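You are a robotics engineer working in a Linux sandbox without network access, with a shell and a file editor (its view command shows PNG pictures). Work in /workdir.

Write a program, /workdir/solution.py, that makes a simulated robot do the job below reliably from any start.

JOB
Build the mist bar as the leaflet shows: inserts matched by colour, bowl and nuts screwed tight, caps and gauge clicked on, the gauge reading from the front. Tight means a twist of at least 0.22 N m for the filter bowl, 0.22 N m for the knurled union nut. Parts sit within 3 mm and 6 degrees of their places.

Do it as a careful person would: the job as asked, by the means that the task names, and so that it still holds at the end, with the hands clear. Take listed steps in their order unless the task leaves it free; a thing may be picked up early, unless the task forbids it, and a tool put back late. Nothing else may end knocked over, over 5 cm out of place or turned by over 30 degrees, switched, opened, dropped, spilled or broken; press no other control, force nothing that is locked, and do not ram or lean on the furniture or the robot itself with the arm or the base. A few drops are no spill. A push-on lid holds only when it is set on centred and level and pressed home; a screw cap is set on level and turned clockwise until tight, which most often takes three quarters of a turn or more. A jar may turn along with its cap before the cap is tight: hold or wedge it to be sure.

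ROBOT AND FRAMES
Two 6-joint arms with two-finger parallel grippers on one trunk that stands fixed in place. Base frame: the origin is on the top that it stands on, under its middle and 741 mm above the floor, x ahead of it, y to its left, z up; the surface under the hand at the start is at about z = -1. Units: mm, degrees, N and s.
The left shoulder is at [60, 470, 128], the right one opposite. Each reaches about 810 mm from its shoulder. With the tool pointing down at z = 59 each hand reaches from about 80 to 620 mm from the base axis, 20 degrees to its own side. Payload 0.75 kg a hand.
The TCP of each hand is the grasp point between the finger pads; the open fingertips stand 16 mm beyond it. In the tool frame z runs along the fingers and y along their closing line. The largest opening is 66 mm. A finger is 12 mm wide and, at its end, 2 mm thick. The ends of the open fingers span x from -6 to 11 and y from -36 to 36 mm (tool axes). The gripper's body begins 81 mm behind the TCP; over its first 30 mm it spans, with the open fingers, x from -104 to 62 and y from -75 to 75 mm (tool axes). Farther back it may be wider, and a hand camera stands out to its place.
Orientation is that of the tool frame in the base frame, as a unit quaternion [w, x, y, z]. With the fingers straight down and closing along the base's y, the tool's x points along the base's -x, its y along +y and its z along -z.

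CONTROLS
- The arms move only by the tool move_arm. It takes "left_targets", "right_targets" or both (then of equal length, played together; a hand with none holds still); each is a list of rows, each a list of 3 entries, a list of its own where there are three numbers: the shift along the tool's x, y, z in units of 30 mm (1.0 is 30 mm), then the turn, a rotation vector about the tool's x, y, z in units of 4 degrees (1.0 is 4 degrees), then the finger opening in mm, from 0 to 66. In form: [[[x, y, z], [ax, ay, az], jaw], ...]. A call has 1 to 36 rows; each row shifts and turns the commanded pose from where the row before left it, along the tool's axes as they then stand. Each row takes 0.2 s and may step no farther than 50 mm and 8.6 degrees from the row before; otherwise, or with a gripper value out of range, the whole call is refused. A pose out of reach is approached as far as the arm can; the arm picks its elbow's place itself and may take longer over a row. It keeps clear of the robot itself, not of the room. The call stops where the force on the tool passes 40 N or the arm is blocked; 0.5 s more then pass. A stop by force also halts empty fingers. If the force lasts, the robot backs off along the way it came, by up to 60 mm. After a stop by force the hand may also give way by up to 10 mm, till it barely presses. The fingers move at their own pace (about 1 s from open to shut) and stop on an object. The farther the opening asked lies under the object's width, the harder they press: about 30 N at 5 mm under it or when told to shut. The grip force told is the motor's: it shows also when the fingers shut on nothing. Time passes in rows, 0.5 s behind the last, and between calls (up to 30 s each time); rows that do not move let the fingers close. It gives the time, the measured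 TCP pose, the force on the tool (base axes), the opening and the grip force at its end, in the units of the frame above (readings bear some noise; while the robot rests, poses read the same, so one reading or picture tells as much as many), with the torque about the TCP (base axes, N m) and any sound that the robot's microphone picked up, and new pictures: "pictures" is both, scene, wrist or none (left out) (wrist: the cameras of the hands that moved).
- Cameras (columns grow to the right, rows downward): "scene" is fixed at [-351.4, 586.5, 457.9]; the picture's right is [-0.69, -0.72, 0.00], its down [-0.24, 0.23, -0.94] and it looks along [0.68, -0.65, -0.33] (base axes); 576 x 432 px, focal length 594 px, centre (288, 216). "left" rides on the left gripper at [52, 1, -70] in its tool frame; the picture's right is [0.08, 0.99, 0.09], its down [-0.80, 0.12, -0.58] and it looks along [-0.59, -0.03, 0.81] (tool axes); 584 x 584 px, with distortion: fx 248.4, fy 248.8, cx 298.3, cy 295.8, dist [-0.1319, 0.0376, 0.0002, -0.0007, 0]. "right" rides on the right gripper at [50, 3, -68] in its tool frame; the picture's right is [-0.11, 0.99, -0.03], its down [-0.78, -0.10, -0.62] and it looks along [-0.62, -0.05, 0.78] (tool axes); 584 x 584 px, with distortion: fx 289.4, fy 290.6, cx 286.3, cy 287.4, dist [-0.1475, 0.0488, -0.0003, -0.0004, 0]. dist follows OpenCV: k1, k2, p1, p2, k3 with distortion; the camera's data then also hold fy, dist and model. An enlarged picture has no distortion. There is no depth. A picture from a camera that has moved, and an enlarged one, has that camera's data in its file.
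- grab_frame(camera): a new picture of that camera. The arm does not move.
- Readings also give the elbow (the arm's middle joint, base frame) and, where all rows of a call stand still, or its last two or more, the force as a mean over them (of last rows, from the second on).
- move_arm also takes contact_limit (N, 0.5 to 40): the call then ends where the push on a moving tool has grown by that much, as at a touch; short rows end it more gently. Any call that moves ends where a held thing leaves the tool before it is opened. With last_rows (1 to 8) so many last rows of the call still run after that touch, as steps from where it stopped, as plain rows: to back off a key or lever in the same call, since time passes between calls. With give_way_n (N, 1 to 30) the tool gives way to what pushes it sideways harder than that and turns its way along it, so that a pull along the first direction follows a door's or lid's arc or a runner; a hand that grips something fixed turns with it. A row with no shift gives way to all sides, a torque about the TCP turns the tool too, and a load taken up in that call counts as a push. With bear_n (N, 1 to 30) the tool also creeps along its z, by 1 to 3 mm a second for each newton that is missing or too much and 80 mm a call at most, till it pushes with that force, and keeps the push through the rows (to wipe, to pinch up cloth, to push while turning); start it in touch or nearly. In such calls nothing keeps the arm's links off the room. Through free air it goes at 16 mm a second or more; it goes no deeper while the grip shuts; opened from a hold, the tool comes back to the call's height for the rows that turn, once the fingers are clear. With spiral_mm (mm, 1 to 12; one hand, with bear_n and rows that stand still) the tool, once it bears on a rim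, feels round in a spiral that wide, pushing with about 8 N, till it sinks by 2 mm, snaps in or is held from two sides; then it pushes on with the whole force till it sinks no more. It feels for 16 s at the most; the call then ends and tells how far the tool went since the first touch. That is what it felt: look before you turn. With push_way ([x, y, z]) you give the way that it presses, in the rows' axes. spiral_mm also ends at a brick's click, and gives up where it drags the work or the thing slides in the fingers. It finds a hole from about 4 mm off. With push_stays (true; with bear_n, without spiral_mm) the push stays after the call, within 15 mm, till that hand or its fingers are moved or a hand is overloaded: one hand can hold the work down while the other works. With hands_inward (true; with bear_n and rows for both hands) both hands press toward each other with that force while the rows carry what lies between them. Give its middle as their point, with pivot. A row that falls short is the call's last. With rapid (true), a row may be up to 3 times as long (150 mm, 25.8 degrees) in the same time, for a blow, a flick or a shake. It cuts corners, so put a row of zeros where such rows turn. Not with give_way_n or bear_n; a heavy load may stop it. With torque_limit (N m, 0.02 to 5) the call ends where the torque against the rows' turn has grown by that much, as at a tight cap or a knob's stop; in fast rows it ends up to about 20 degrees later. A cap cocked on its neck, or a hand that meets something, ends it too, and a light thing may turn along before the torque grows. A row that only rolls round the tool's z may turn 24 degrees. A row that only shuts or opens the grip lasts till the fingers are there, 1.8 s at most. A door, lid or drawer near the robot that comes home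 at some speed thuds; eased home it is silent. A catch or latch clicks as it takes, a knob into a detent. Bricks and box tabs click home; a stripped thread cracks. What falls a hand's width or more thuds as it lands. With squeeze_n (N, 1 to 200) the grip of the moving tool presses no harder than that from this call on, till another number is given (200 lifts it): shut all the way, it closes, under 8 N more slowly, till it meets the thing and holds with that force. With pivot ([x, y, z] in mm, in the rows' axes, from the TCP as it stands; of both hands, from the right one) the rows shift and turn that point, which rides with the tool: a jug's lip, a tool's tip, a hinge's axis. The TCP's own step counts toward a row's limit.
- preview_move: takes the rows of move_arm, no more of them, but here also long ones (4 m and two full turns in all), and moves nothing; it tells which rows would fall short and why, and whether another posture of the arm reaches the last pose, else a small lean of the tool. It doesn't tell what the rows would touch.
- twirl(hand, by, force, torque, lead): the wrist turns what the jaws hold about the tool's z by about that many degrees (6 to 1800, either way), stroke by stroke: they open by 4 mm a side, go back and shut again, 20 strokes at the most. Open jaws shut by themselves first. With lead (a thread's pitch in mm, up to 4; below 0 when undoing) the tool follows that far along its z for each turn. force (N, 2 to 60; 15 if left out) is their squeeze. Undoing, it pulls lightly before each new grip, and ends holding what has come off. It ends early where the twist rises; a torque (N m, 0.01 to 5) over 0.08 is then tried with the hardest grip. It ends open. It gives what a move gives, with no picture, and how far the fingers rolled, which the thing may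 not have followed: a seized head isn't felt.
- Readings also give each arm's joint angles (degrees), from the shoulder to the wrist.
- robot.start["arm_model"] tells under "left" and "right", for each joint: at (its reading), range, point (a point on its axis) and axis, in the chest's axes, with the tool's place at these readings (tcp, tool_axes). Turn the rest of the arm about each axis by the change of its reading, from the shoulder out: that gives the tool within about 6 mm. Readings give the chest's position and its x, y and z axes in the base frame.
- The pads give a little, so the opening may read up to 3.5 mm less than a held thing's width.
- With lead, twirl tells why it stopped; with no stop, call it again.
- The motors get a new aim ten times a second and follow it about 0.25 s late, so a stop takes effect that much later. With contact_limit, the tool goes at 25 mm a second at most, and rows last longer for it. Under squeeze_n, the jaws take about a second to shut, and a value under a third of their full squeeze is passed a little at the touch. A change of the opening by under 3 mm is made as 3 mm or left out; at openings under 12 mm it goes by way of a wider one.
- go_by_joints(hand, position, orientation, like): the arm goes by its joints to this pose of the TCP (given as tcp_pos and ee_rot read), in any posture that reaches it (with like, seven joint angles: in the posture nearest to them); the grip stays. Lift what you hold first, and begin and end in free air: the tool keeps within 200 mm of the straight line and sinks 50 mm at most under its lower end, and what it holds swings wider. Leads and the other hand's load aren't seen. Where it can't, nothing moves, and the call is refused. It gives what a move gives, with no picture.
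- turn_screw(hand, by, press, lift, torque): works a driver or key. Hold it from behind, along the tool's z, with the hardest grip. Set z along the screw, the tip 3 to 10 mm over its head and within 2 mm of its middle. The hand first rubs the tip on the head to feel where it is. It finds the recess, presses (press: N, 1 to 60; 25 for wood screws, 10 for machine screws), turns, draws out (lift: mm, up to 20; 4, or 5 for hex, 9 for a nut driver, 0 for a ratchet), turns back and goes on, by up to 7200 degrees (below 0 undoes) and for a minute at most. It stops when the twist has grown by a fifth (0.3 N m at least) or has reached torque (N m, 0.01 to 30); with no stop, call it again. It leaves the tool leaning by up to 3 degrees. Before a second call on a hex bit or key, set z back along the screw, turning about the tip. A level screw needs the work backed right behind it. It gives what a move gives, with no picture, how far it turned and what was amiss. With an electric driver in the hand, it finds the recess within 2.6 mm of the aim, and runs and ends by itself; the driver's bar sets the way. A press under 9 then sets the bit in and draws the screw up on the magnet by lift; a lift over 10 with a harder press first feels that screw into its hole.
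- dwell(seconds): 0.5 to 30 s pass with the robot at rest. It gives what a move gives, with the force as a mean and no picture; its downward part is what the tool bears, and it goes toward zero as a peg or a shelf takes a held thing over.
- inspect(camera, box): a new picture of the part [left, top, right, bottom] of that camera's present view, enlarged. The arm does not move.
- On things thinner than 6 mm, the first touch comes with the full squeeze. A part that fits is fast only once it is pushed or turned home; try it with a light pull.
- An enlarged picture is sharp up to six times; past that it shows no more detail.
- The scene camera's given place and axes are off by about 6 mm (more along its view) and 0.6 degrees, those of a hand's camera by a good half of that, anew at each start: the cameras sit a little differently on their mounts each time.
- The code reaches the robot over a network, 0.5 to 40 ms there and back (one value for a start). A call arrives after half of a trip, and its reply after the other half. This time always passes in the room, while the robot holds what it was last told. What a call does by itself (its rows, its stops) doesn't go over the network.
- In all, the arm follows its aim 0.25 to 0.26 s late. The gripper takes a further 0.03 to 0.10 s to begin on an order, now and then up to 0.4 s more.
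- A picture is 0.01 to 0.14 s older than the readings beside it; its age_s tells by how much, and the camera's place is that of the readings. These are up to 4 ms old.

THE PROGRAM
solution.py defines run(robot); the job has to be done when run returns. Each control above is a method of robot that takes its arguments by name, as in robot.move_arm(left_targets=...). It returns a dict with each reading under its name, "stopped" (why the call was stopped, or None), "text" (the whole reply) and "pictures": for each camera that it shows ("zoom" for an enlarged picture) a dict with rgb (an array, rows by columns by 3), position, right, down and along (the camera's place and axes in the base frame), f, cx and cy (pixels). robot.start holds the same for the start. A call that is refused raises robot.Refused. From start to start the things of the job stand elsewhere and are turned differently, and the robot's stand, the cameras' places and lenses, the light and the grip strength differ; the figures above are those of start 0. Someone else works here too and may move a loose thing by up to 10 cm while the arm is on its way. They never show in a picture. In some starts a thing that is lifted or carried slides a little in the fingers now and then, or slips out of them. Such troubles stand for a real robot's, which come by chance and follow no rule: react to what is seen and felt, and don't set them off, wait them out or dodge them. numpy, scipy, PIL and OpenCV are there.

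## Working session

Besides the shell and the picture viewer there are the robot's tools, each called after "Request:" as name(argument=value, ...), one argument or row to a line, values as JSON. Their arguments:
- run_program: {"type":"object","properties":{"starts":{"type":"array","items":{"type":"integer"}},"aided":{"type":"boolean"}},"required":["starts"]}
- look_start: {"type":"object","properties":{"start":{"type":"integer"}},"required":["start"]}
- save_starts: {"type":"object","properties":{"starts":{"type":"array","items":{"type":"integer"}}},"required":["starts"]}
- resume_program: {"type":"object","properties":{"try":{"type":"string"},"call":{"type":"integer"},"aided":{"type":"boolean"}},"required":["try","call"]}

Start 0 reads:
clock: 0.0
left_tcp_pos: [289.0, 28.7, 239.8]
left_ee_rot: [-0.004, 0.0, 1.0, 0.006]
left_force: [0.4, 0.9, -0.3]
left_wrist_torque: [0.02, 0.03, 0.01]
left_opening: 65.9
left_gripper_force: 0.0
left_joint angles: [62.6, 33.6, 0.0, 38.1, 0.0, 109.2, 62.5]
left_elbow: [159.0, 278.9, 345.0]
right_tcp_pos: [321.2, -268.6, 294.2]
right_ee_rot: [-0.004, -0.001, 1.0, -0.004]
right_force: [0.2, -0.2, 0.4]
right_wrist_torque: [-0.02, -0.04, -0.01]
right_opening: 65.9
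right_gripper_force: 0.1
right_joint angles: [37.7, -4.0, 0.0, 82.0, -0.1, 102.7, 37.6]
right_elbow: [91.1, -446.0, 431.1]
chest position: [-0.0, 0.1, 127.9]
chest axes: [[1.0, 0.0005, 0.0], [-0.0005, 1.0, 0.0], [0.0, 0.0, 1.0]]
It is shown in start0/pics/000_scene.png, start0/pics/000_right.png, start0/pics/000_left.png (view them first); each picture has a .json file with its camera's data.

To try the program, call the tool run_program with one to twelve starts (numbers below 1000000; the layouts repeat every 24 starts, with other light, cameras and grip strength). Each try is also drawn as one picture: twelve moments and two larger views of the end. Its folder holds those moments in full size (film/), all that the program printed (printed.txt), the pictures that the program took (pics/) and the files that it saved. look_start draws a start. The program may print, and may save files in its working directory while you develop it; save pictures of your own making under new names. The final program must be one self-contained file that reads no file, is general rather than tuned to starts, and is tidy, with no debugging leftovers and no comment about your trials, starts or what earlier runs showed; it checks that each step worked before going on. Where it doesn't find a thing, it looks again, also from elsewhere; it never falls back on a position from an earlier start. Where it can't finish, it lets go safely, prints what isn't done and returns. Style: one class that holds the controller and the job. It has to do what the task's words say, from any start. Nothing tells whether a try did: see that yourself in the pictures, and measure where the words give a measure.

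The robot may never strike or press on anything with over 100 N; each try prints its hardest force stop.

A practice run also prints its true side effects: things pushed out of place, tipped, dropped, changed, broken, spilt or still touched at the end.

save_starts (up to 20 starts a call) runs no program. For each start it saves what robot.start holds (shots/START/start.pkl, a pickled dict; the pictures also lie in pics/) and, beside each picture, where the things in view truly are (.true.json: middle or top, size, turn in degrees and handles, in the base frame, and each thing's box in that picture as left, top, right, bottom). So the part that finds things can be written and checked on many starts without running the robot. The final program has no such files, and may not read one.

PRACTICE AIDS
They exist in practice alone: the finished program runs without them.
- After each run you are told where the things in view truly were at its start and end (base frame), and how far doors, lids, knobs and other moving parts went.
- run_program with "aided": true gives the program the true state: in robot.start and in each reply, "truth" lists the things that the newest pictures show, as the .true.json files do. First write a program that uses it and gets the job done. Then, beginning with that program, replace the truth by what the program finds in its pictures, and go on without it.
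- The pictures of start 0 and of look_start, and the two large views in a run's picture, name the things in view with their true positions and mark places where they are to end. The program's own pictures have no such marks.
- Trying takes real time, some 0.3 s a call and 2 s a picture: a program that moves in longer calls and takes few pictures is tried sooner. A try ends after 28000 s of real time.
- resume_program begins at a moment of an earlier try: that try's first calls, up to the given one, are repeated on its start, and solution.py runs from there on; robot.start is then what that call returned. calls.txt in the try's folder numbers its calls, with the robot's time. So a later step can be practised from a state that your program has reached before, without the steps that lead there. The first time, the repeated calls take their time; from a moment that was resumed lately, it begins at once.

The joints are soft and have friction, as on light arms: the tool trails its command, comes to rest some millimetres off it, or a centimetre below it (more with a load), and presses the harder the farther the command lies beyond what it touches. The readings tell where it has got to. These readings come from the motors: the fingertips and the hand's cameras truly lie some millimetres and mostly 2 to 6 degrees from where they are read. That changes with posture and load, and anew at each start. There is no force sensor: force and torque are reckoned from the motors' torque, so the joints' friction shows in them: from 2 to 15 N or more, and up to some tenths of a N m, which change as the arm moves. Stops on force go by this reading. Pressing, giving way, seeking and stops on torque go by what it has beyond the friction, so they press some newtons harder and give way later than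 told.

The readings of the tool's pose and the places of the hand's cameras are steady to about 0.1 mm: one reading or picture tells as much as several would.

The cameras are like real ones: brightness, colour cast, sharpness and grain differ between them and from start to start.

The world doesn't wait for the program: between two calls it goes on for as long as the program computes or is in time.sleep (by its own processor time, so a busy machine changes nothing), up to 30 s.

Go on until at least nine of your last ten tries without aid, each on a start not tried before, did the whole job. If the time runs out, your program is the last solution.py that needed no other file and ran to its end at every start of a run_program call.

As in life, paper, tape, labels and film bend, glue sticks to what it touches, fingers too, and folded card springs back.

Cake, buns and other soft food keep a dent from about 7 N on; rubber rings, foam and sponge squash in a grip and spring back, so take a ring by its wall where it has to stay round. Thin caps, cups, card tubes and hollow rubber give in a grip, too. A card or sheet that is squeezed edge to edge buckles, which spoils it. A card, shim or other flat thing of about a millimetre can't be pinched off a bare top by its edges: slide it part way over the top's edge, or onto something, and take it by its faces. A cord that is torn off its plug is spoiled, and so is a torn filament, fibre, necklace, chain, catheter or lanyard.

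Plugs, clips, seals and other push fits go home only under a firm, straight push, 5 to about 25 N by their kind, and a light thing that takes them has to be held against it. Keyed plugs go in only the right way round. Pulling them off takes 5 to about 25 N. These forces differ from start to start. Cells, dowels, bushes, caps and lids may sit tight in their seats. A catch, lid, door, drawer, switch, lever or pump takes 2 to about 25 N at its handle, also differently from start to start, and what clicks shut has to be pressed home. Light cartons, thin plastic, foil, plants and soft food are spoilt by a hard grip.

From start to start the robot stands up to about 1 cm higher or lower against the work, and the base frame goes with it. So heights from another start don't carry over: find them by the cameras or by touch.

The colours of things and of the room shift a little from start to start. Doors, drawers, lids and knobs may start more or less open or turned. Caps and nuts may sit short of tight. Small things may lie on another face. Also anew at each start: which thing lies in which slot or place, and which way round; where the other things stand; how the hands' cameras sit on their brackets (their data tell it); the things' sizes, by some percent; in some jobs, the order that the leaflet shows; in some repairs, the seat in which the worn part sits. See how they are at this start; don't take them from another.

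```bash
cd /workdir; ls -laR . | head -50; cat start0/pics/*.json; nproc; python3 -V
```

```text
.:
total 16
drwxr-xr-x  4 agent agent 4096 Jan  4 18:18 .
drwxr-xr-x 22 root  root  4096 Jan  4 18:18 ..
drwxr-xr-x  2 agent agent 4096 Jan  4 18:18 pics
drwxr-xr-x  3 agent agent 4096 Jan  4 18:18 start0

./pics:
total 8
drwxr-xr-x 2 agent agent 4096 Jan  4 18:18 .
drwxr-xr-x 4 agent agent 4096 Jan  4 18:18 ..

./start0:
total 12
drwxr-xr-x 3 agent agent 4096 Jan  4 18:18 .
drwxr-xr-x 4 agent agent 4096 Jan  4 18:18 ..
drwxr-xr-x 2 agent agent 4096 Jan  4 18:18 pics

./start0/pics:
total 1280
drwxr-xr-x 2 agent agent   4096 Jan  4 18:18 .
drwxr-xr-x 3 agent agent   4096 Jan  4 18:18 ..
-rw-r--r-- 1 agent agent    274 Jan  1  1970 000_left.json
-rw-r--r-- 1 agent agent 423295 Jan  1  1970 000_left.png
-rw-r--r-- 1 agent agent    276 Jan  1  1970 000_right.json
-rw-r--r-- 1 agent agent 455453 Jan  1  1970 000_right.png
-rw-r--r-- 1 agent agent    195 Jan  1  1970 000_scene.json
-rw-r--r-- 1 agent agent 401807 Jan  1  1970 000_scene.png
{"position": [237.0, 29.3, 309.4], "right": [-0.0795, 0.9936, -0.0808], "down": [0.806, 0.1118, 0.5813], "along": [0.5866, -0.0188, -0.8097], "f": 248.4, "cx": 298.3, "cy": 295.8, "fy": 248.8, "dist": [-0.1319, 0.0376, 0.0002, -0.0007, 0], "model": "radial", "age_s": 0.032}{"position": [271.0, -265.6, 362.7], "right": [0.1054, 0.9943, 0.0168], "down": [0.7826, -0.0934, 0.6154], "along": [0.6135, -0.0517, -0.788], "f": 289.4, "cx": 286.3, "cy": 287.4, "fy": 290.6, "dist": [-0.1475, 0.0488, -0.0003, -0.0004, 0], "model": "radial", "age_s": 0.039}{"position": [-351.4, 586.5, 457.9], "right": [-0.6896, -0.7242, 0.0], "down": [-0.2416, 0.23, -0.9427], "along": [0.6827, -0.6501, -0.3336], "f": 593.5, "cx": 288.0, "cy": 216.0, "age_s": 0.088}2
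Python 3.13.15
```

View /workdir/start0/pics/000_scene.png

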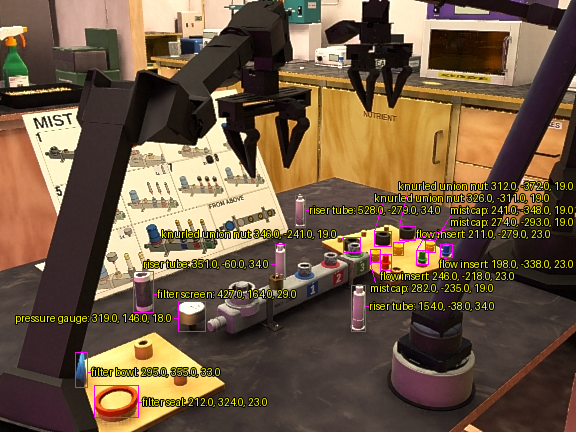

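View /workdir/start0/pics/000_right.png

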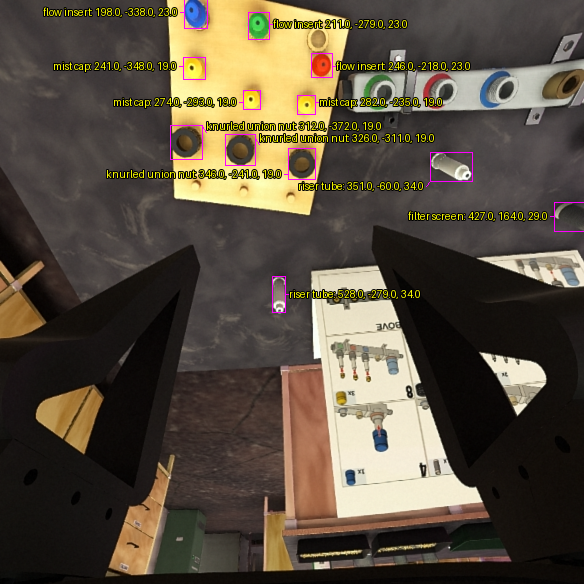

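View /workdir/start0/pics/000_left.png

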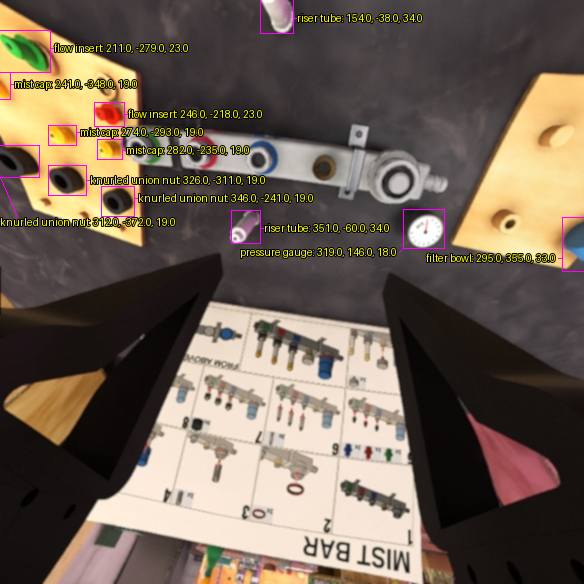

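Request:
save_starts(
  starts=[0,1,2,3,4,5,6,7,8,9,10,11],
)

```text
shots/0: start.pkl, pics/000_scene.true.json, pics/000_right.true.json, pics/000_left.true.json
shots/1: start.pkl, pics/000_scene.true.json, pics/000_right.true.json, pics/000_left.true.json
shots/2: start.pkl, pics/000_scene.true.json, pics/000_right.true.json, pics/000_left.true.json
shots/3: start.pkl, pics/000_scene.true.json, pics/000_right.true.json, pics/000_left.true.json
shots/4: start.pkl, pics/000_scene.true.json, pics/000_right.true.json, pics/000_left.true.json
shots/5: start.pkl, pics/000_scene.true.json, pics/000_right.true.json, pics/000_left.true.json
shots/6: start.pkl, pics/000_scene.true.json, pics/000_right.true.json, pics/000_left.true.json
shots/7: start.pkl, pics/000_scene.true.json, pics/000_right.true.json, pics/000_left.true.json
shots/8: start.pkl, pics/000_scene.true.json, pics/000_right.true.json, pics/000_left.true.json
shots/9: start.pkl, pics/000_scene.true.json, pics/000_right.true.json, pics/000_left.true.json
shots/10: start.pkl, pics/000_scene.true.json, pics/000_right.true.json, pics/000_left.true.json
shots/11: start.pkl, pics/000_scene.true.json, pics/000_right.true.json, pics/000_left.true.json
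```

Request:
look_start(
  start=1,
)

```text
clock: 0.0
left_tcp_pos: [304.6, 182.5, 272.2]
left_ee_rot: [-0.004, 0.0, 1.0, 0.004]
left_force: [0.3, 0.4, 0.4]
left_wrist_torque: [-0.01, 0.02, -0.01]
left_opening: 66.1
left_gripper_force: 0.1
left_joint angles: [49.6, 4.7, 0.0, 75.8, 0.0, 100.2, 49.6]
left_elbow: [114.1, 406.1, 422.0]
right_tcp_pos: [342.5, -90.5, 237.6]
right_ee_rot: [-0.005, 0.0, 1.0, -0.006]
right_force: [-0.7, 0.3, -0.5]
right_wrist_torque: [0.0, -0.02, -0.01]
right_opening: 66.1
right_gripper_force: 0.0
right_joint angles: [53.3, 25.6, 0.0, 52.0, 0.0, 103.3, 53.3]
right_elbow: [169.0, -323.2, 373.0]
chest position: [-0.1, -0.3, 128.1]
chest axes: [[1.0, -0.0002, 0.0], [0.0002, 1.0, 0.0], [0.0, 0.0, 1.0]]
pictures: runs/002_start1/pics/000_scene.png, runs/002_start1/pics/000_right.png, runs/002_start1/pics/000_left.png
```

```bash
cd /workdir; ls -R shots/0; for c in scene right left; do python3 -c "
import json
d=json.load(open('shots/0/pics/000_$c.true.json'))
print(type(d))
if isinstance(d,dict):
  for k,v in d.items():
    print(k)
    if isinstance(v,list):
      for x in v: print('  ',x)
    else: print(v)
else:
  for x in d: print(x)
"; done; python3 -c "
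import pickle
d=pickle.load(open('shots/0/start.pkl','rb'))
for k,v in d.items():
  if k=='pictures':
    for c,p in v.items(): print(c,{a:(b if a!='rgb' else b.shape) for a,b in p.items()})
  else: print(k,v)
"
```

```text
shots/0:
pics
start.pkl

shots/0/pics:
000_left.json
000_left.png
000_left.true.json
000_right.json
000_right.png
000_right.true.json
000_scene.json
000_scene.png
000_scene.true.json
<class 'dict'>
time_s
0.0
things
   {'name': 'filter seal', 'centre': [212.0, 324.0, 23.0], 'size': [49.0, 49.0, 8.0], 'yaw': -161.0, 'tilt': 0, 'foot_top_z': [19.0, 27.0], 'box': [94, 385, 138, 417]}
   {'name': 'filter screen', 'centre': [427.0, 164.0, 29.0], 'size': [25.0, 24.0, 60.0], 'yaw': 101.0, 'tilt': 0, 'foot_top_z': [-1.0, 58.0], 'box': [133, 271, 153, 312]}
   {'name': 'flow insert', 'centre': [198.0, -338.0, 23.0], 'size': [20.0, 20.0, 28.0], 'yaw': -68.0, 'tilt': 0, 'foot_top_z': [9.0, 37.0], 'box': [440, 244, 452, 257]}
   {'name': 'riser tube', 'centre': [351.0, -60.0, 34.0], 'size': [21.0, 20.0, 70.0], 'yaw': -122.0, 'tilt': 0, 'foot_top_z': [-1.0, 68.0], 'box': [275, 244, 285, 279]}
   {'name': 'flow insert', 'centre': [246.0, -218.0, 23.0], 'size': [20.0, 20.0, 28.0], 'yaw': -67.0, 'tilt': 0, 'foot_top_z': [9.0, 37.0], 'box': [380, 254, 391, 270]}
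   {'name': 'riser tube', 'centre': [154.0, -38.0, 34.0], 'size': [21.0, 20.0, 70.0], 'yaw': 45.0, 'tilt': 0, 'foot_top_z': [-1.0, 68.0], 'box': [351, 285, 365, 331]}
   {'name': 'flow insert', 'centre': [211.0, -279.0, 23.0], 'size': [20.0, 20.0, 28.0], 'yaw': -130.0, 'tilt': 0, 'foot_top_z': [9.0, 37.0], 'box': [416, 250, 428, 264]}
   {'name': 'riser tube', 'centre': [528.0, -279.0, 34.0], 'size': [21.0, 20.0, 70.0], 'yaw': -95.0, 'tilt': 0, 'foot_top_z': [-1.0, 68.0], 'box': [295, 195, 305, 227]}
   {'name': 'filter bowl', 'centre': [295.0, 355.0, 33.0], 'size': [49.0, 49.0, 60.0], 'yaw': -109.0, 'tilt': 93, 'foot_top_z': [7.0, 58.0], 'box': [75, 352, 87, 387]}
   {'name': 'pressure gauge', 'centre': [319.0, 146.0, 18.0], 'size': [40.0, 40.0, 38.0], 'yaw': -30.0, 'tilt': 0, 'foot_top_z': [-1.0, 37.0], 'box': [178, 301, 205, 331]}
   {'name': 'knurled union nut', 'centre': [346.0, -241.0, 19.0], 'size': [32.0, 30.0, 20.0], 'yaw': 122.0, 'tilt': 0, 'foot_top_z': [9.0, 29.0], 'box': [343, 237, 360, 252]}
   {'name': 'mist cap', 'centre': [282.0, -235.0, 19.0], 'size': [18.0, 18.0, 21.0], 'yaw': -11.0, 'tilt': 0, 'foot_top_z': [9.0, 30.0], 'box': [370, 249, 380, 262]}
   {'name': 'knurled union nut', 'centre': [326.0, -311.0, 19.0], 'size': [32.0, 30.0, 20.0], 'yaw': -35.0, 'tilt': 0, 'foot_top_z': [9.0, 29.0], 'box': [374, 231, 391, 246]}
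   {'name': 'mist cap', 'centre': [274.0, -293.0, 19.0], 'size': [18.0, 18.0, 21.0], 'yaw': 137.0, 'tilt': 0, 'foot_top_z': [9.0, 30.0], 'box': [393, 242, 403, 255]}
   {'name': 'knurled union nut', 'centre': [312.0, -372.0, 19.0], 'size': [32.0, 30.0, 20.0], 'yaw': 91.0, 'tilt': 0, 'foot_top_z': [9.0, 29.0], 'box': [399, 226, 415, 240]}
   {'name': 'mist cap', 'centre': [241.0, -348.0, 19.0], 'size': [18.0, 18.0, 21.0], 'yaw': -161.0, 'tilt': 0, 'foot_top_z': [9.0, 30.0], 'box': [425, 240, 435, 252]}
<class 'dict'>
time_s
0.0
things
   {'name': 'filter seal', 'centre': [212.0, 324.0, 23.0], 'size': [49.0, 49.0, 8.0], 'yaw': -161.0, 'tilt': 0, 'foot_top_z': [19.0, 27.0]}
   {'name': 'filter screen', 'centre': [427.0, 164.0, 29.0], 'size': [25.0, 24.0, 60.0], 'yaw': 101.0, 'tilt': 0, 'foot_top_z': [-1.0, 58.0], 'box': [554, 202, 585, 231]}
   {'name': 'flow insert', 'centre': [198.0, -338.0, 23.0], 'size': [20.0, 20.0, 28.0], 'yaw': -68.0, 'tilt': 0, 'foot_top_z': [9.0, 37.0], 'box': [184, -2, 207, 28]}
   {'name': 'riser tube', 'centre': [351.0, -60.0, 34.0], 'size': [21.0, 20.0, 70.0], 'yaw': -122.0, 'tilt': 0, 'foot_top_z': [-1.0, 68.0], 'box': [430, 152, 472, 181]}
   {'name': 'flow insert', 'centre': [246.0, -218.0, 23.0], 'size': [20.0, 20.0, 28.0], 'yaw': -67.0, 'tilt': 0, 'foot_top_z': [9.0, 37.0], 'box': [311, 53, 332, 77]}
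   {'name': 'riser tube', 'centre': [154.0, -38.0, 34.0], 'size': [21.0, 20.0, 70.0], 'yaw': 45.0, 'tilt': 0, 'foot_top_z': [-1.0, 68.0]}
   {'name': 'flow insert', 'centre': [211.0, -279.0, 23.0], 'size': [20.0, 20.0, 28.0], 'yaw': -130.0, 'tilt': 0, 'foot_top_z': [9.0, 37.0], 'box': [248, 12, 269, 39]}
   {'name': 'riser tube', 'centre': [528.0, -279.0, 34.0], 'size': [21.0, 20.0, 70.0], 'yaw': -95.0, 'tilt': 0, 'foot_top_z': [-1.0, 68.0], 'box': [272, 276, 285, 312]}
   {'name': 'filter bowl', 'centre': [295.0, 355.0, 33.0], 'size': [49.0, 49.0, 60.0], 'yaw': -109.0, 'tilt': 93, 'foot_top_z': [7.0, 58.0]}
   {'name': 'pressure gauge', 'centre': [319.0, 146.0, 18.0], 'size': [40.0, 40.0, 38.0], 'yaw': -30.0, 'tilt': 0, 'foot_top_z': [-1.0, 37.0]}
   {'name': 'knurled union nut', 'centre': [346.0, -241.0, 19.0], 'size': [32.0, 30.0, 20.0], 'yaw': 122.0, 'tilt': 0, 'foot_top_z': [9.0, 29.0], 'box': [288, 148, 315, 179]}
   {'name': 'mist cap', 'centre': [282.0, -235.0, 19.0], 'size': [18.0, 18.0, 21.0], 'yaw': -11.0, 'tilt': 0, 'foot_top_z': [9.0, 30.0], 'box': [297, 95, 315, 114]}
   {'name': 'knurled union nut', 'centre': [326.0, -311.0, 19.0], 'size': [32.0, 30.0, 20.0], 'yaw': -35.0, 'tilt': 0, 'foot_top_z': [9.0, 29.0], 'box': [225, 134, 255, 165]}
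   {'name': 'mist cap', 'centre': [274.0, -293.0, 19.0], 'size': [18.0, 18.0, 21.0], 'yaw': 137.0, 'tilt': 0, 'foot_top_z': [9.0, 30.0], 'box': [243, 90, 260, 109]}
   {'name': 'knurled union nut', 'centre': [312.0, -372.0, 19.0], 'size': [32.0, 30.0, 20.0], 'yaw': 91.0, 'tilt': 0, 'foot_top_z': [9.0, 29.0], 'box': [170, 125, 202, 159]}
   {'name': 'mist cap', 'centre': [241.0, -348.0, 19.0], 'size': [18.0, 18.0, 21.0], 'yaw': -161.0, 'tilt': 0, 'foot_top_z': [9.0, 30.0], 'box': [183, 57, 205, 79]}
<class 'dict'>
time_s
0.0
things
   {'name': 'filter seal', 'centre': [212.0, 324.0, 23.0], 'size': [49.0, 49.0, 8.0], 'yaw': -161.0, 'tilt': 0, 'foot_top_z': [19.0, 27.0]}
   {'name': 'filter screen', 'centre': [427.0, 164.0, 29.0], 'size': [25.0, 24.0, 60.0], 'yaw': 101.0, 'tilt': 0, 'foot_top_z': [-1.0, 58.0]}
   {'name': 'flow insert', 'centre': [198.0, -338.0, 23.0], 'size': [20.0, 20.0, 28.0], 'yaw': -68.0, 'tilt': 0, 'foot_top_z': [9.0, 37.0]}
   {'name': 'riser tube', 'centre': [351.0, -60.0, 34.0], 'size': [21.0, 20.0, 70.0], 'yaw': -122.0, 'tilt': 0, 'foot_top_z': [-1.0, 68.0], 'box': [231, 210, 260, 243]}
   {'name': 'flow insert', 'centre': [246.0, -218.0, 23.0], 'size': [20.0, 20.0, 28.0], 'yaw': -67.0, 'tilt': 0, 'foot_top_z': [9.0, 37.0], 'box': [94, 102, 124, 126]}
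   {'name': 'riser tube', 'centre': [154.0, -38.0, 34.0], 'size': [21.0, 20.0, 70.0], 'yaw': 45.0, 'tilt': 0, 'foot_top_z': [-1.0, 68.0], 'box': [260, -2, 293, 33]}
   {'name': 'flow insert', 'centre': [211.0, -279.0, 23.0], 'size': [20.0, 20.0, 28.0], 'yaw': -130.0, 'tilt': 0, 'foot_top_z': [9.0, 37.0], 'box': [-1, 30, 50, 72]}
   {'name': 'riser tube', 'centre': [528.0, -279.0, 34.0], 'size': [21.0, 20.0, 70.0], 'yaw': -95.0, 'tilt': 0, 'foot_top_z': [-1.0, 68.0]}
   {'name': 'filter bowl', 'centre': [295.0, 355.0, 33.0], 'size': [49.0, 49.0, 60.0], 'yaw': -109.0, 'tilt': 93, 'foot_top_z': [7.0, 58.0], 'box': [562, 217, 595, 271]}
   {'name': 'pressure gauge', 'centre': [319.0, 146.0, 18.0], 'size': [40.0, 40.0, 38.0], 'yaw': -30.0, 'tilt': 0, 'foot_top_z': [-1.0, 37.0], 'box': [403, 209, 444, 248]}
   {'name': 'knurled union nut', 'centre': [346.0, -241.0, 19.0], 'size': [32.0, 30.0, 20.0], 'yaw': 122.0, 'tilt': 0, 'foot_top_z': [9.0, 29.0], 'box': [101, 186, 134, 216]}
   {'name': 'mist cap', 'centre': [282.0, -235.0, 19.0], 'size': [18.0, 18.0, 21.0], 'yaw': -11.0, 'tilt': 0, 'foot_top_z': [9.0, 30.0], 'box': [97, 139, 122, 159]}
   {'name': 'knurled union nut', 'centre': [326.0, -311.0, 19.0], 'size': [32.0, 30.0, 20.0], 'yaw': -35.0, 'tilt': 0, 'foot_top_z': [9.0, 29.0], 'box': [48, 165, 86, 195]}
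   {'name': 'mist cap', 'centre': [274.0, -293.0, 19.0], 'size': [18.0, 18.0, 21.0], 'yaw': 137.0, 'tilt': 0, 'foot_top_z': [9.0, 30.0], 'box': [48, 125, 76, 145]}
   {'name': 'knurled union nut', 'centre': [312.0, -372.0, 19.0], 'size': [32.0, 30.0, 20.0], 'yaw': 91.0, 'tilt': 0, 'foot_top_z': [9.0, 29.0], 'box': [-4, 145, 39, 177]}
   {'name': 'mist cap', 'centre': [241.0, -348.0, 19.0], 'size': [18.0, 18.0, 21.0], 'yaw': -161.0, 'tilt': 0, 'foot_top_z': [9.0, 30.0], 'box': [-13, 72, 10, 99]}
stopped None
text clock: 0.0
left_tcp_pos: [289.0, 28.7, 239.8]
left_ee_rot: [-0.004, 0.0, 1.0, 0.006]
left_force: [0.4, 0.9, -0.3]
left_wrist_torque: [0.02, 0.03, 0.01]
left_opening: 65.9
left_gripper_force: 0.0
left_joint angles: [62.6, 33.6, 0.0, 38.1, 0.0, 109.2, 62.5]
left_elbow: [159.0, 278.9, 345.0]
right_tcp_pos: [321.2, -268.6, 294.2]
right_ee_rot: [-0.004, -0.001, 1.0, -0.004]
right_force: [0.2, -0.2, 0.4]
right_wrist_torque: [-0.02, -0.04, -0.01]
right_opening: 65.9
right_gripper_force: 0.1
right_joint angles: [37.7, -4.0, 0.0, 82.0, -0.1, 102.7, 37.6]
right_elbow: [91.1, -446.0, 431.1]
chest position: [-0.0, 0.1, 127.9]
chest axes: [[1.0, 0.0005, 0.0], [-0.0005, 1.0, 0.0], [0.0, 0.0, 1.0]]
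clock 0.0
left_tcp_pos [289.0, 28.7, 239.8]
left_ee_rot [-0.004, 0.0, 1.0, 0.006]
left_force [0.4, 0.9, -0.3]
left_wrist_torque [0.02, 0.03, 0.01]
left_opening 65.9
left_gripper_force 0.0
left_joint angles [62.6, 33.6, 0.0, 38.1, 0.0, 109.2, 62.5]
left_elbow [159.0, 278.9, 345.0]
right_tcp_pos [321.2, -268.6, 294.2]
right_ee_rot [-0.004, -0.001, 1.0, -0.004]
right_force [0.2, -0.2, 0.4]
right_wrist_torque [-0.02, -0.04, -0.01]
right_opening 65.9
right_gripper_force 0.1
right_joint angles [37.7, -4.0, 0.0, 82.0, -0.1, 102.7, 37.6]
right_elbow [91.1, -446.0, 431.1]
chest position [-0.0, 0.1, 127.9]
chest axes [[1.0, 0.0005, 0.0], [-0.0005, 1.0, 0.0], [0.0, 0.0, 1.0]]
scene {'position': array([-351.4,  586.5,  457.9]), 'right': array([-0.6896, -0.7242,  0.    ]), 'down': array([-0.2416,  0.23  , -0.9427]), 'along': array([ 0.6827, -0.6501, -0.3336]), 'f': 593.5, 'cx': 288.0, 'cy': 216.0, 'age_s': 0.088, 'rgb': (432, 576, 3)}
right {'position': array([ 271. , -265.6,  362.7]), 'right': array([0.1054, 0.9943, 0.0168]), 'down': array([ 0.7826, -0.0934,  0.6154]), 'along': array([ 0.6135, -0.0517, -0.788 ]), 'f': 289.4, 'cx': 286.3, 'cy': 287.4, 'fy': 290.6, 'dist': array([-0.1475,  0.0488, -0.0003, -0.0004,  0.    ]), 'model': 'radial', 'age_s': 0.039, 'rgb': (584, 584, 3)}
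left {'position': array([237. ,  29.3, 309.4]), 'right': array([-0.0795,  0.9936, -0.0808]), 'down': array([0.806 , 0.1118, 0.5813]), 'along': array([ 0.5866, -0.0188, -0.8097]), 'f': 248.4, 'cx': 298.3, 'cy': 295.8, 'fy': 248.8, 'dist': array([-0.1319,  0.0376,  0.0002, -0.0007,  0.    ]), 'model': 'radial', 'age_s': 0.032, 'rgb': (584, 584, 3)}
arm_model {'left': {'at': [62.57, 33.58, 0.01, 38.08, 0.04, 109.18, 62.51], 'range': [[-175.0, 175.0], [-104.0, 70.0], [0.0, 0.0], [2.0, 178.0], [-175.0, 175.0], [-105.0, 126.0], [-175.0, 175.0]], 'point': [[60.0, 470.0, -48.0], [60.0, 470.0, 0.0], [60.0, 470.0, 0.0], [159.3, 278.7, 217.0], [246.7, 110.2, 280.0], [290.5, 26.0, 311.5], [289.7, 27.3, 206.7]], 'axis': [[0.0, 0.0, -1.0], [0.8876, 0.4607, 0.0], [0.0, 0.0, 0.0], [0.8876, 0.4607, 0.0], [-0.4373, 0.8425, -0.3147], [0.8877, 0.4605, -0.0007], [0.0073, -0.0127, 0.9999]], 'slides': [False, False, False, False, False, False, False], 'tcp': [289.1, 28.5, 111.7], 'tool_axes': [[-1.0, 0.0004, 0.0065], [0.0005, 0.9999, 0.0127], [-0.0065, 0.0127, -0.9999]]}, 'right': {'at': [37.71, -3.98, 0.0, 81.97, -0.11, 102.71, 37.56], 'range': [[-175.0, 175.0], [-104.0, 70.0], [0.0, 0.0], [2.0, 178.0], [-175.0, 175.0], [-105.0, 126.0], [-175.0, 175.0]], 'point': [[60.0, -470.0, -48.0], [60.0, -470.0, 0.0], [60.0, -470.0, 0.0], [90.5, -446.4, 303.4], [245.3, -326.7, 345.0], [322.7, -266.9, 365.8], [321.8, -267.9, 261.1]], 'axis': [[0.0, 0.0, 1.0], [-0.6116, 0.7911, 0.0], [0.0, 0.0, 0.0], [-0.6116, 0.7911, 0.0], [0.7738, 0.5983, 0.208], [-0.6113, 0.7914, -0.0019], [-0.0086, -0.009, -0.9999]], 'slides': [False, False, False, False, False, False, False], 'tcp': [321.0, -268.7, 166.1], 'tool_axes': [[-1.0, -0.0013, 0.0078], [-0.0013, 1.0, -0.009], [-0.0078, -0.009, -0.9999]]}}
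```

View /workdir/runs/002_start1/pics/000_scene.png

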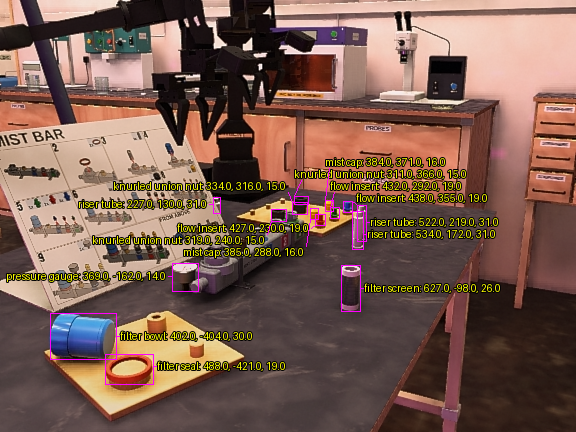

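View /workdir/runs/002_start1/pics/000_left.png

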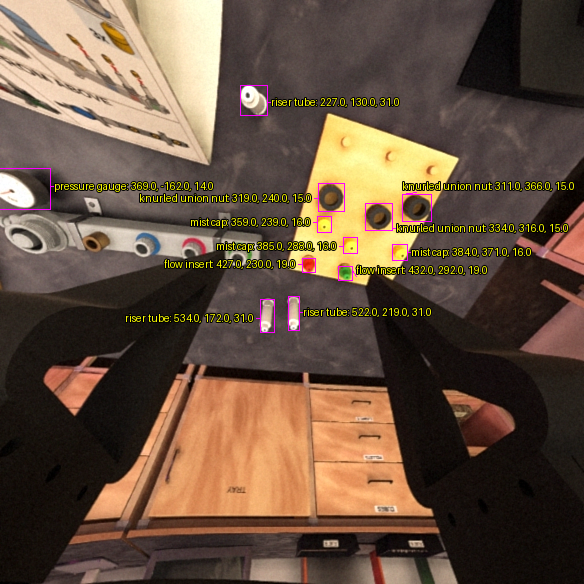

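View /workdir/runs/002_start1/pics/000_right.png

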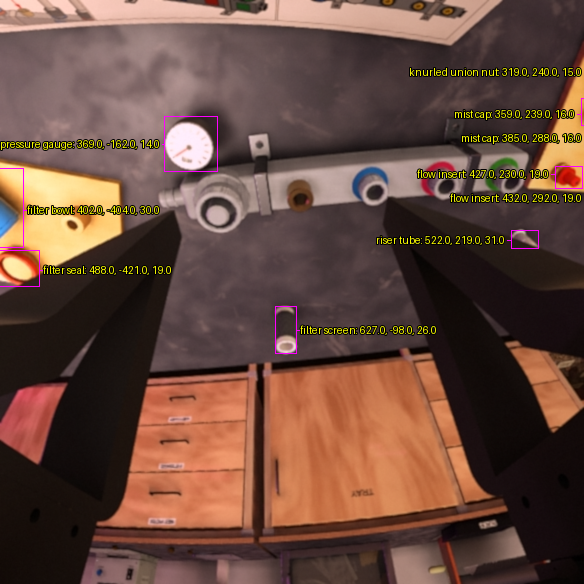

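Request:
save_starts(
  starts=[12,13,14,15,16,17,18,19,20,21,22,23],
)

```text
shots/12: start.pkl, pics/000_scene.true.json, pics/000_right.true.json, pics/000_left.true.json
shots/13: start.pkl, pics/000_scene.true.json, pics/000_right.true.json, pics/000_left.true.json
shots/14: start.pkl, pics/000_scene.true.json, pics/000_right.true.json, pics/000_left.true.json
shots/15: start.pkl, pics/000_scene.true.json, pics/000_right.true.json, pics/000_left.true.json
shots/16: start.pkl, pics/000_scene.true.json, pics/000_right.true.json, pics/000_left.true.json
shots/17: start.pkl, pics/000_scene.true.json, pics/000_right.true.json, pics/000_left.true.json
shots/18: start.pkl, pics/000_scene.true.json, pics/000_right.true.json, pics/000_left.true.json
shots/19: start.pkl, pics/000_scene.true.json, pics/000_right.true.json, pics/000_left.true.json
shots/20: start.pkl, pics/000_scene.true.json, pics/000_right.true.json, pics/000_left.true.json
shots/21: start.pkl, pics/000_scene.true.json, pics/000_right.true.json, pics/000_left.true.json
shots/22: start.pkl, pics/000_scene.true.json, pics/000_right.true.json, pics/000_left.true.json
shots/23: start.pkl, pics/000_scene.true.json, pics/000_right.true.json, pics/000_left.true.json
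```

```bash
cd /workdir; mkdir -p tools viz; cat > tools/mont.py <<'E'
import sys, cv2, numpy as np
def mont(paths, cols, out, scale=1.0, labels=None):
    ims=[cv2.imread(p) if isinstance(p,str) else p for p in paths]
    ims=[cv2.resize(i,None,fx=scale,fy=scale,interpolation=cv2.INTER_AREA if scale<1 else cv2.INTER_CUBIC) for i in ims]
    h=max(i.shape[0] for i in ims); w=max(i.shape[1] for i in ims)
    rows=(len(ims)+cols-1)//cols
    M=np.zeros((rows*h,cols*w,3),np.uint8)
    for k,i in enumerate(ims):
        r,c=divmod(k,cols); M[r*h:r*h+i.shape[0],c*w:c*w+i.shape[1]]=i
        l=labels[k] if labels else (paths[k][-28:] if isinstance(paths[k],str) else str(k))
        cv2.putText(M,l,(c*w+3,r*h+14),0,0.45,(0,0,0),3);cv2.putText(M,l,(c*w+3,r*h+14),0,0.45,(0,255,0),1)
    cv2.imwrite(out,M)
if __name__=='__main__':
    mont(sys.argv[4:],int(sys.argv[2]),sys.argv[1],float(sys.argv[3]))
E
python3 tools/mont.py viz/a.png 3 1 $(for i in $(seq 0 11); do echo shots/$i/pics/000_scene.png; done)
python3 tools/mont.py viz/b.png 3 1 $(for i in $(seq 12 23); do echo shots/$i/pics/000_scene.png; done)
python3 - <<'E'
import json,pickle
for s in range(24):
    d=json.load(open(f'/workdir/shots/{s}/pics/000_scene.true.json'))
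    st=pickle.load(open(f'/workdir/shots/{s}/start.pkl','rb'))
    print(s,'L',st['left_tcp_pos'],'R',st['right_tcp_pos'],'scene',st['pictures']['scene']['position'],st['pictures']['scene']['f'],st['pictures']['left']['f'],st['pictures']['right']['f'], st['chest position'], len(d['things']))
    print('   ',' | '.join(f"{t['name'].split()[-1]} {[int(x) for x in t['centre']]}"+(f" T{t['tilt']}" if t['tilt'] else '') for t in sorted(d['things'],key=lambda t:t['name'])))
E
python3 -c "import matplotlib; print(matplotlib.__version__)"; pip list 2>/dev/null; free -g
```

```text
0 L [289.0, 28.7, 239.8] R [321.2, -268.6, 294.2] scene [-351.4  586.5  457.9] 593.5 248.4 289.4 [-0.0, 0.1, 127.9] 16
    bowl [295, 355, 33] T93 | screen [427, 164, 29] | seal [212, 324, 23] | insert [198, -338, 23] | insert [246, -218, 23] | insert [211, -279, 23] | nut [346, -241, 19] | nut [326, -311, 19] | nut [312, -372, 19] | cap [282, -235, 19] | cap [274, -293, 19] | cap [241, -348, 19] | gauge [319, 146, 18] | tube [351, -60, 34] | tube [154, -38, 34] | tube [528, -279, 34]
1 L [304.6, 182.5, 272.2] R [342.5, -90.5, 237.6] scene [ 922.3 -859.4  368.1] 582.0 232.3 314.4 [-0.1, -0.3, 128.1] 16
    bowl [402, -404, 30] T93 | screen [627, -98, 26] | seal [488, -421, 19] | insert [438, 355, 19] | insert [427, 230, 19] | insert [432, 292, 19] | nut [319, 240, 15] | nut [334, 316, 15] | nut [311, 366, 15] | cap [359, 239, 16] | cap [385, 288, 16] | cap [384, 371, 16] | gauge [369, -162, 14] | tube [522, 219, 31] | tube [227, 130, 31] | tube [534, 172, 31]
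2 L [395.1, 469.7, 254.8] R [338.4, -402.1, 259.1] scene [ 64.3 954.6 442.6] 501.8 258.7 307.2 [-0.0, 0.0, 128.1] 16
    bowl [195, 344, 24] T90 | screen [155, 65, 21] | seal [111, 304, 15] | insert [165, -351, 15] | insert [161, -238, 15] | insert [163, -295, 15] | nut [266, -224, 12] | nut [263, -294, 12] | nut [265, -354, 12] | cap [221, -235, 12] | cap [219, -280, 12] | cap [215, -364, 12] | gauge [184, 223, 28] | tube [326, -366, 35] | tube [353, -437, 26] | tube [105, -130, 26]
3 L [290.9, 7.8, 232.7] R [325.5, -312.8, 275.6] scene [  225.5 -1001.1   474. ] 481.6 267.1 259.9 [-0.1, 0.1, 127.9] 16
    bowl [307, 264, 26] T93 | screen [416, 227, 22] | seal [205, 285, 15] | insert [346, -413, 15] | insert [289, -304, 15] | insert [318, -359, 15] | nut [401, -252, 11] | nut [434, -313, 11] | nut [447, -364, 11] | cap [345, -277, 12] | cap [372, -341, 12] | cap [387, -397, 12] | gauge [304, 93, 10] | tube [351, -81, 27] | tube [243, -147, 0] T91 | tube [304, -562, 27]
4 L [289.5, 23.3, 241.2] R [395.3, -362.9, 267.5] scene [-462.3 -531.8  456.1] 508.3 300.5 256.9 [0.0, 0.2, 128.2] 16
    bowl [386, 396, 40] | screen [403, 74, 29] | seal [295, 348, 23] | insert [205, -375, 23] | insert [188, -248, 23] | insert [196, -312, 23] | nut [313, -241, 18] | nut [329, -294, 18] | nut [310, -352, 18] | cap [261, -229, 19] | cap [261, -302, 19] | cap [272, -371, 19] | gauge [340, 146, 17] | tube [172, 11, 34] | tube [155, 99, 34] | tube [429, -363, 34]
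5 L [318.1, 156.7, 285.6] R [319.5, -153.8, 237.3] scene [-517.5 1381.5  847.5] 593.5 255.1 251.3 [-0.0, -0.1, 127.8] 16
    bowl [336, 428, 27] T93 | screen [149, 5, 23] | seal [295, 360, 17] | insert [207, -371, 17] | insert [220, -264, 17] | insert [199, -308, 17] | nut [301, -231, 13] | nut [325, -305, 13] | nut [312, -359, 13] | cap [255, -244, 13] | cap [259, -299, 13] | cap [252, -373, 13] | gauge [412, 381, 22] | tube [170, 117, 28] | tube [339, -40, 28] | tube [86, -224, 28]
6 L [272.8, 100.0, 288.0] R [311.4, -169.0, 273.3] scene [-701.4 -782.7  511. ] 593.5 284.6 267.0 [-0.1, 0.0, 128.0] 16
    bowl [288, 466, 20] T78 | screen [433, 72, 19] | seal [215, 345, 14] | insert [64, -228, 14] | insert [130, -132, 14] | insert [97, -180, 14] | nut [232, -198, 10] | nut [182, -255, 10] | nut [147, -290, 10] | cap [172, -167, 10] | cap [155, -204, 10] | cap [124, -262, 10] | gauge [352, 269, 9] | tube [440, 16, 24] | tube [280, -407, 24] | tube [395, -242, 24]
7 L [268.2, 111.2, 289.2] R [332.4, -123.1, 269.8] scene [-361.8 -647.1  441.3] 593.5 242.4 328.7 [-0.1, -0.1, 127.9] 16
    bowl [317, 418, 32] T93 | screen [123, 130, 28] | seal [232, 440, 23] | insert [62, -212, 23] | insert [119, -109, 23] | insert [90, -160, 23] | nut [238, -158, 19] | nut [186, -207, 19] | nut [163, -276, 19] | cap [164, -147, 19] | cap [128, -189, 19] | cap [111, -251, 19] | gauge [331, 281, 18] | tube [387, -180, 33] | tube [319, -6, 33] | tube [178, -379, 33]
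8 L [347.0, 71.2, 239.8] R [347.9, -232.0, 240.6] scene [-206.6  832.9  385.3] 559.2 307.3 248.7 [0.1, 0.0, 127.9] 16
    bowl [440, 415, 22] T93 | screen [22, 155, 28] | seal [299, 279, 22] | insert [171, -364, 22] | insert [135, -251, 22] | insert [162, -304, 22] | nut [281, -233, 17] | nut [267, -290, 17] | nut [280, -349, 17] | cap [199, -237, 18] | cap [225, -294, 18] | cap [218, -360, 18] | gauge [388, 201, 35] | tube [384, 32, 33] | tube [100, -89, 33] | tube [394, -327, 33]
9 L [289.9, 19.8, 237.5] R [311.8, -336.2, 274.6] scene [-115.6  743.2  495.1] 578.9 286.9 262.3 [-0.0, 0.0, 127.9] 16
    bowl [240, 301, 30] T93 | screen [355, 233, 26] | seal [147, 302, 20] | insert [205, -365, 20] | insert [215, -242, 20] | insert [222, -328, 20] | nut [316, -249, 16] | nut [310, -300, 16] | nut [311, -382, 16] | cap [265, -251, 17] | cap [270, -309, 17] | cap [266, -370, 17] | gauge [262, 217, 25] | tube [169, -201, 32] | tube [346, 99, 32] | tube [112, -320, 32]
10 L [326.1, 138.7, 239.5] R [337.4, -109.2, 238.9] scene [-289.4 -569.1  488. ] 546.9 255.3 253.6 [0.0, 0.0, 128.1] 16
    bowl [388, 557, 21] T93 | screen [337, 54, 27] | seal [300, 444, 21] | insert [107, -219, 21] | insert [129, -101, 21] | insert [118, -160, 21] | nut [237, -133, 17] | nut [241, -188, 17] | nut [226, -244, 17] | cap [206, -97, 18] | cap [159, -177, 18] | cap [165, -228, 18] | gauge [369, 347, 26] | tube [367, -265, 32] | tube [412, -157, 32] | tube [428, 87, 32]
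11 L [381.5, 282.2, 258.5] R [286.9, -45.3, 270.3] scene [1074.8  534.6  444.9] 516.4 254.8 274.0 [0.0, -0.2, 128.1] 16
    bowl [43, -248, 35] | screen [-63, -185, 25] | seal [112, -290, 18] | insert [590, 179, 18] | insert [516, 105, 18] | insert [553, 154, 18] | nut [423, 181, 14] | nut [476, 215, 14] | nut [489, 264, 14] | cap [483, 142, 15] | cap [512, 196, 15] | cap [544, 239, 15] | gauge [86, -174, 32] | tube [369, 490, 30] | tube [295, 55, 30] | tube [201, 150, 30]
12 L [310.1, 171.5, 233.6] R [338.6, -104.6, 260.3] scene [927.4 344.9 376.8] 542.9 256.4 284.4 [0.1, -0.1, 128.1] 16
    bowl [76, -271, 25] T93 | screen [-91, -267, 21] | seal [126, -321, 15] | insert [307, 195, 15] | insert [260, 95, 15] | insert [305, 159, 15] | nut [175, 144, 11] | nut [210, 206, 11] | nut [217, 266, 11] | cap [225, 117, 12] | cap [258, 185, 12] | cap [282, 242, 12] | gauge [19, -168, 10] | tube [246, -44, 26] | tube [79, 35, 26] | tube [88, 244, 26]
13 L [347.4, 71.0, 234.7] R [297.3, -192.7, 300.7] scene [-309.9 -620.7  416.9] 520.3 279.4 262.2 [0.0, 0.1, 128.0] 16
    bowl [384, 463, 16] T93 | screen [163, 111, 4] T90 | seal [296, 354, 16] | insert [81, -279, 16] | insert [116, -160, 16] | insert [99, -220, 16] | nut [233, -206, 12] | nut [217, -265, 12] | nut [205, -316, 12] | cap [171, -163, 13] | cap [145, -234, 13] | cap [157, -290, 13] | gauge [334, 240, 30] | tube [362, -220, 28] | tube [417, -174, 28] | tube [104, -305, 11] T92
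14 L [290.5, 8.3, 238.7] R [391.0, -288.7, 242.2] scene [-354.2 1063.9  677.8] 593.5 278.9 301.4 [0.0, 0.1, 128.0] 16
    bowl [336, 421, 28] T81 | screen [94, 91, 30] | seal [227, 398, 23] | insert [109, -285, 23] | insert [186, -163, 23] | insert [134, -229, 23] | nut [273, -230, 19] | nut [239, -269, 19] | nut [208, -326, 19] | cap [218, -203, 20] | cap [191, -262, 20] | cap [155, -311, 20] | gauge [248, 257, 28] | tube [372, -441, 35] | tube [378, 51, 35] | tube [445, -160, 35]
15 L [348.6, 65.3, 242.1] R [329.7, -257.4, 270.1] scene [-416.8 -505.6  532.6] 477.5 282.1 292.9 [0.2, -0.1, 127.9] 16
    bowl [308, 324, 40] | screen [388, 88, 30] | seal [232, 331, 24] | insert [323, -346, 24] | insert [309, -245, 24] | insert [342, -258, 24] | nut [420, -214, 20] | nut [425, -280, 20] | nut [436, -347, 20] | cap [369, -208, 20] | cap [376, -267, 20] | cap [368, -350, 20] | gauge [311, 245, 37] | tube [349, -72, 35] | tube [178, -71, 35] | tube [239, -204, 35]
16 L [348.6, 63.7, 232.2] R [339.8, -244.0, 257.6] scene [-460.3 -562.   352.2] 496.9 237.0 262.0 [-0.0, 0.0, 128.1] 16
    bowl [289, 386, 31] | screen [383, 48, 21] | seal [216, 402, 16] | insert [163, -299, 16] | insert [162, -203, 16] | insert [171, -244, 16] | nut [271, -202, 12] | nut [286, -253, 12] | nut [273, -314, 12] | cap [232, -205, 13] | cap [220, -238, 13] | cap [208, -289, 13] | gauge [220, 244, 11] | tube [43, -279, 26] | tube [331, 55, 26] | tube [535, -252, 26]
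17 L [344.4, 83.4, 237.4] R [344.4, -237.8, 267.2] scene [-337.4  671.2  474.6] 593.5 253.2 257.2 [0.0, 0.1, 128.1] 16
    bowl [290, 358, 29] T93 | screen [141, 229, 35] | seal [198, 341, 18] | insert [168, -197, 18] | insert [157, -260, 18] | nut [297, -210, 14] | nut [277, -270, 14] | nut [252, -349, 14] | leaflet [564, -5, 117] | cap [233, -229, 15] | cap [210, -279, 15] | cap [195, -326, 15] | gauge [266, 238, 32] | tube [334, -6, 30] | tube [351, -438, 30] | tube [137, -98, 30]
18 L [299.5, 470.5, 319.0] R [285.1, -305.7, 323.1] scene [ -59.1 -823.6  473.5] 593.5 236.7 270.8 [-0.2, -0.0, 128.0] 16
    bowl [477, 246, 42] | screen [415, 24, 31] | seal [433, 313, 25] | insert [238, -425, 25] | insert [241, -299, 25] | insert [223, -353, 25] | nut [355, -300, 21] | nut [362, -375, 21] | nut [343, -425, 21] | cap [294, -290, 21] | cap [290, -356, 21] | cap [295, -436, 21] | gauge [410, 193, 39] | tube [411, -161, 37] | tube [166, -228, 37] | tube [309, -192, 9] T91
19 L [345.5, 78.6, 241.2] R [348.5, -231.5, 242.4] scene [-290.7 -547.2  544.2] 536.7 292.4 230.8 [0.2, 0.1, 128.2] 16
    bowl [290, 510, 23] T93 | screen [350, 27, 29] | seal [330, 315, 23] | insert [197, -275, 23] | insert [203, -150, 23] | insert [200, -213, 23] | nut [318, -150, 19] | nut [325, -212, 19] | nut [324, -270, 19] | cap [268, -147, 19] | cap [260, -204, 19] | cap [256, -287, 19] | gauge [337, 193, 37] | tube [281, -22, 7] T91 | tube [126, 32, 34] | tube [53, -205, 34]
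20 L [287.5, 43.2, 268.7] R [434.8, -384.8, 241.1] scene [ 29.6 932.2 437.6] 574.1 289.8 291.3 [0.1, 0.2, 127.8] 16
    bowl [503, 456, 22] T93 | screen [394, -60, 28] | seal [285, 370, 22] | insert [286, -323, 22] | insert [239, -198, 22] | insert [265, -270, 22] | nut [360, -144, 18] | nut [368, -220, 18] | nut [404, -294, 18] | cap [297, -210, 19] | cap [325, -251, 19] | cap [329, -311, 19] | board [340, -240, 9] | gauge [440, 283, 17] | tube [97, -255, 33] | tube [540, -276, 33]
21 L [326.7, 138.0, 240.4] R [327.0, -137.2, 278.6] scene [-463.8 -492.9  348.3] 566.3 235.1 271.4 [-0.1, -0.0, 127.9] 16
    bowl [358, 389, 37] | screen [349, 97, 27] | seal [267, 392, 21] | insert [38, -187, 21] | insert [142, -129, 21] | insert [90, -158, 21] | nut [210, -234, 17] | nut [152, -267, 17] | nut [86, -287, 17] | cap [167, -165, 18] | cap [125, -213, 18] | cap [55, -237, 18] | gauge [332, 183, 16] | tube [360, -12, 32] | tube [231, 17, 32] | tube [402, -109, 32]
22 L [314.0, 164.5, 268.5] R [333.3, -120.4, 234.5] scene [682.  651.5 505.1] 541.9 306.1 292.0 [-0.2, 0.1, 128.0] 16
    bowl [190, -290, 32] | screen [15, -178, 22] | seal [263, -264, 17] | insert [373, 125, 17] | insert [281, 61, 17] | insert [327, 93, 17] | nut [217, 155, 13] | nut [256, 176, 13] | nut [322, 209, 13] | cap [252, 109, 13] | cap [291, 133, 13] | cap [338, 164, 13] | gauge [172, -204, 29] | tube [117, 298, 27] | tube [98, 153, 27] | tube [-11, 116, 27]
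23 L [396.4, 470.7, 302.3] R [253.2, -379.6, 307.2] scene [  -92.8 -1258.4   449.2] 593.5 316.3 284.5 [-0.1, 0.1, 128.0] 16
    bowl [290, 263, 27] T93 | screen [472, 270, 23] | seal [193, 294, 16] | insert [330, -436, 16] | insert [290, -314, 16] | insert [310, -375, 16] | nut [400, -272, 12] | nut [434, -334, 12] | nut [442, -389, 12] | cap [358, -271, 12] | cap [365, -347, 12] | cap [380, -428, 12] | gauge [319, 90, 11] | tube [196, -435, 28] | tube [439, -233, 39] | nut [239, 678, 104]
               total        used        free      shared  buff/cache   available
Mem:               3           0           3           0           0           3
Swap:              0           0           0Traceback (most recent call last):
  File "<string>", line 1, in <module>
    import matplotlib; print(matplotlib.__version__)
    ^^^^^^^^^^^^^^^^^
ModuleNotFoundError: No module named 'matplotlib'
```

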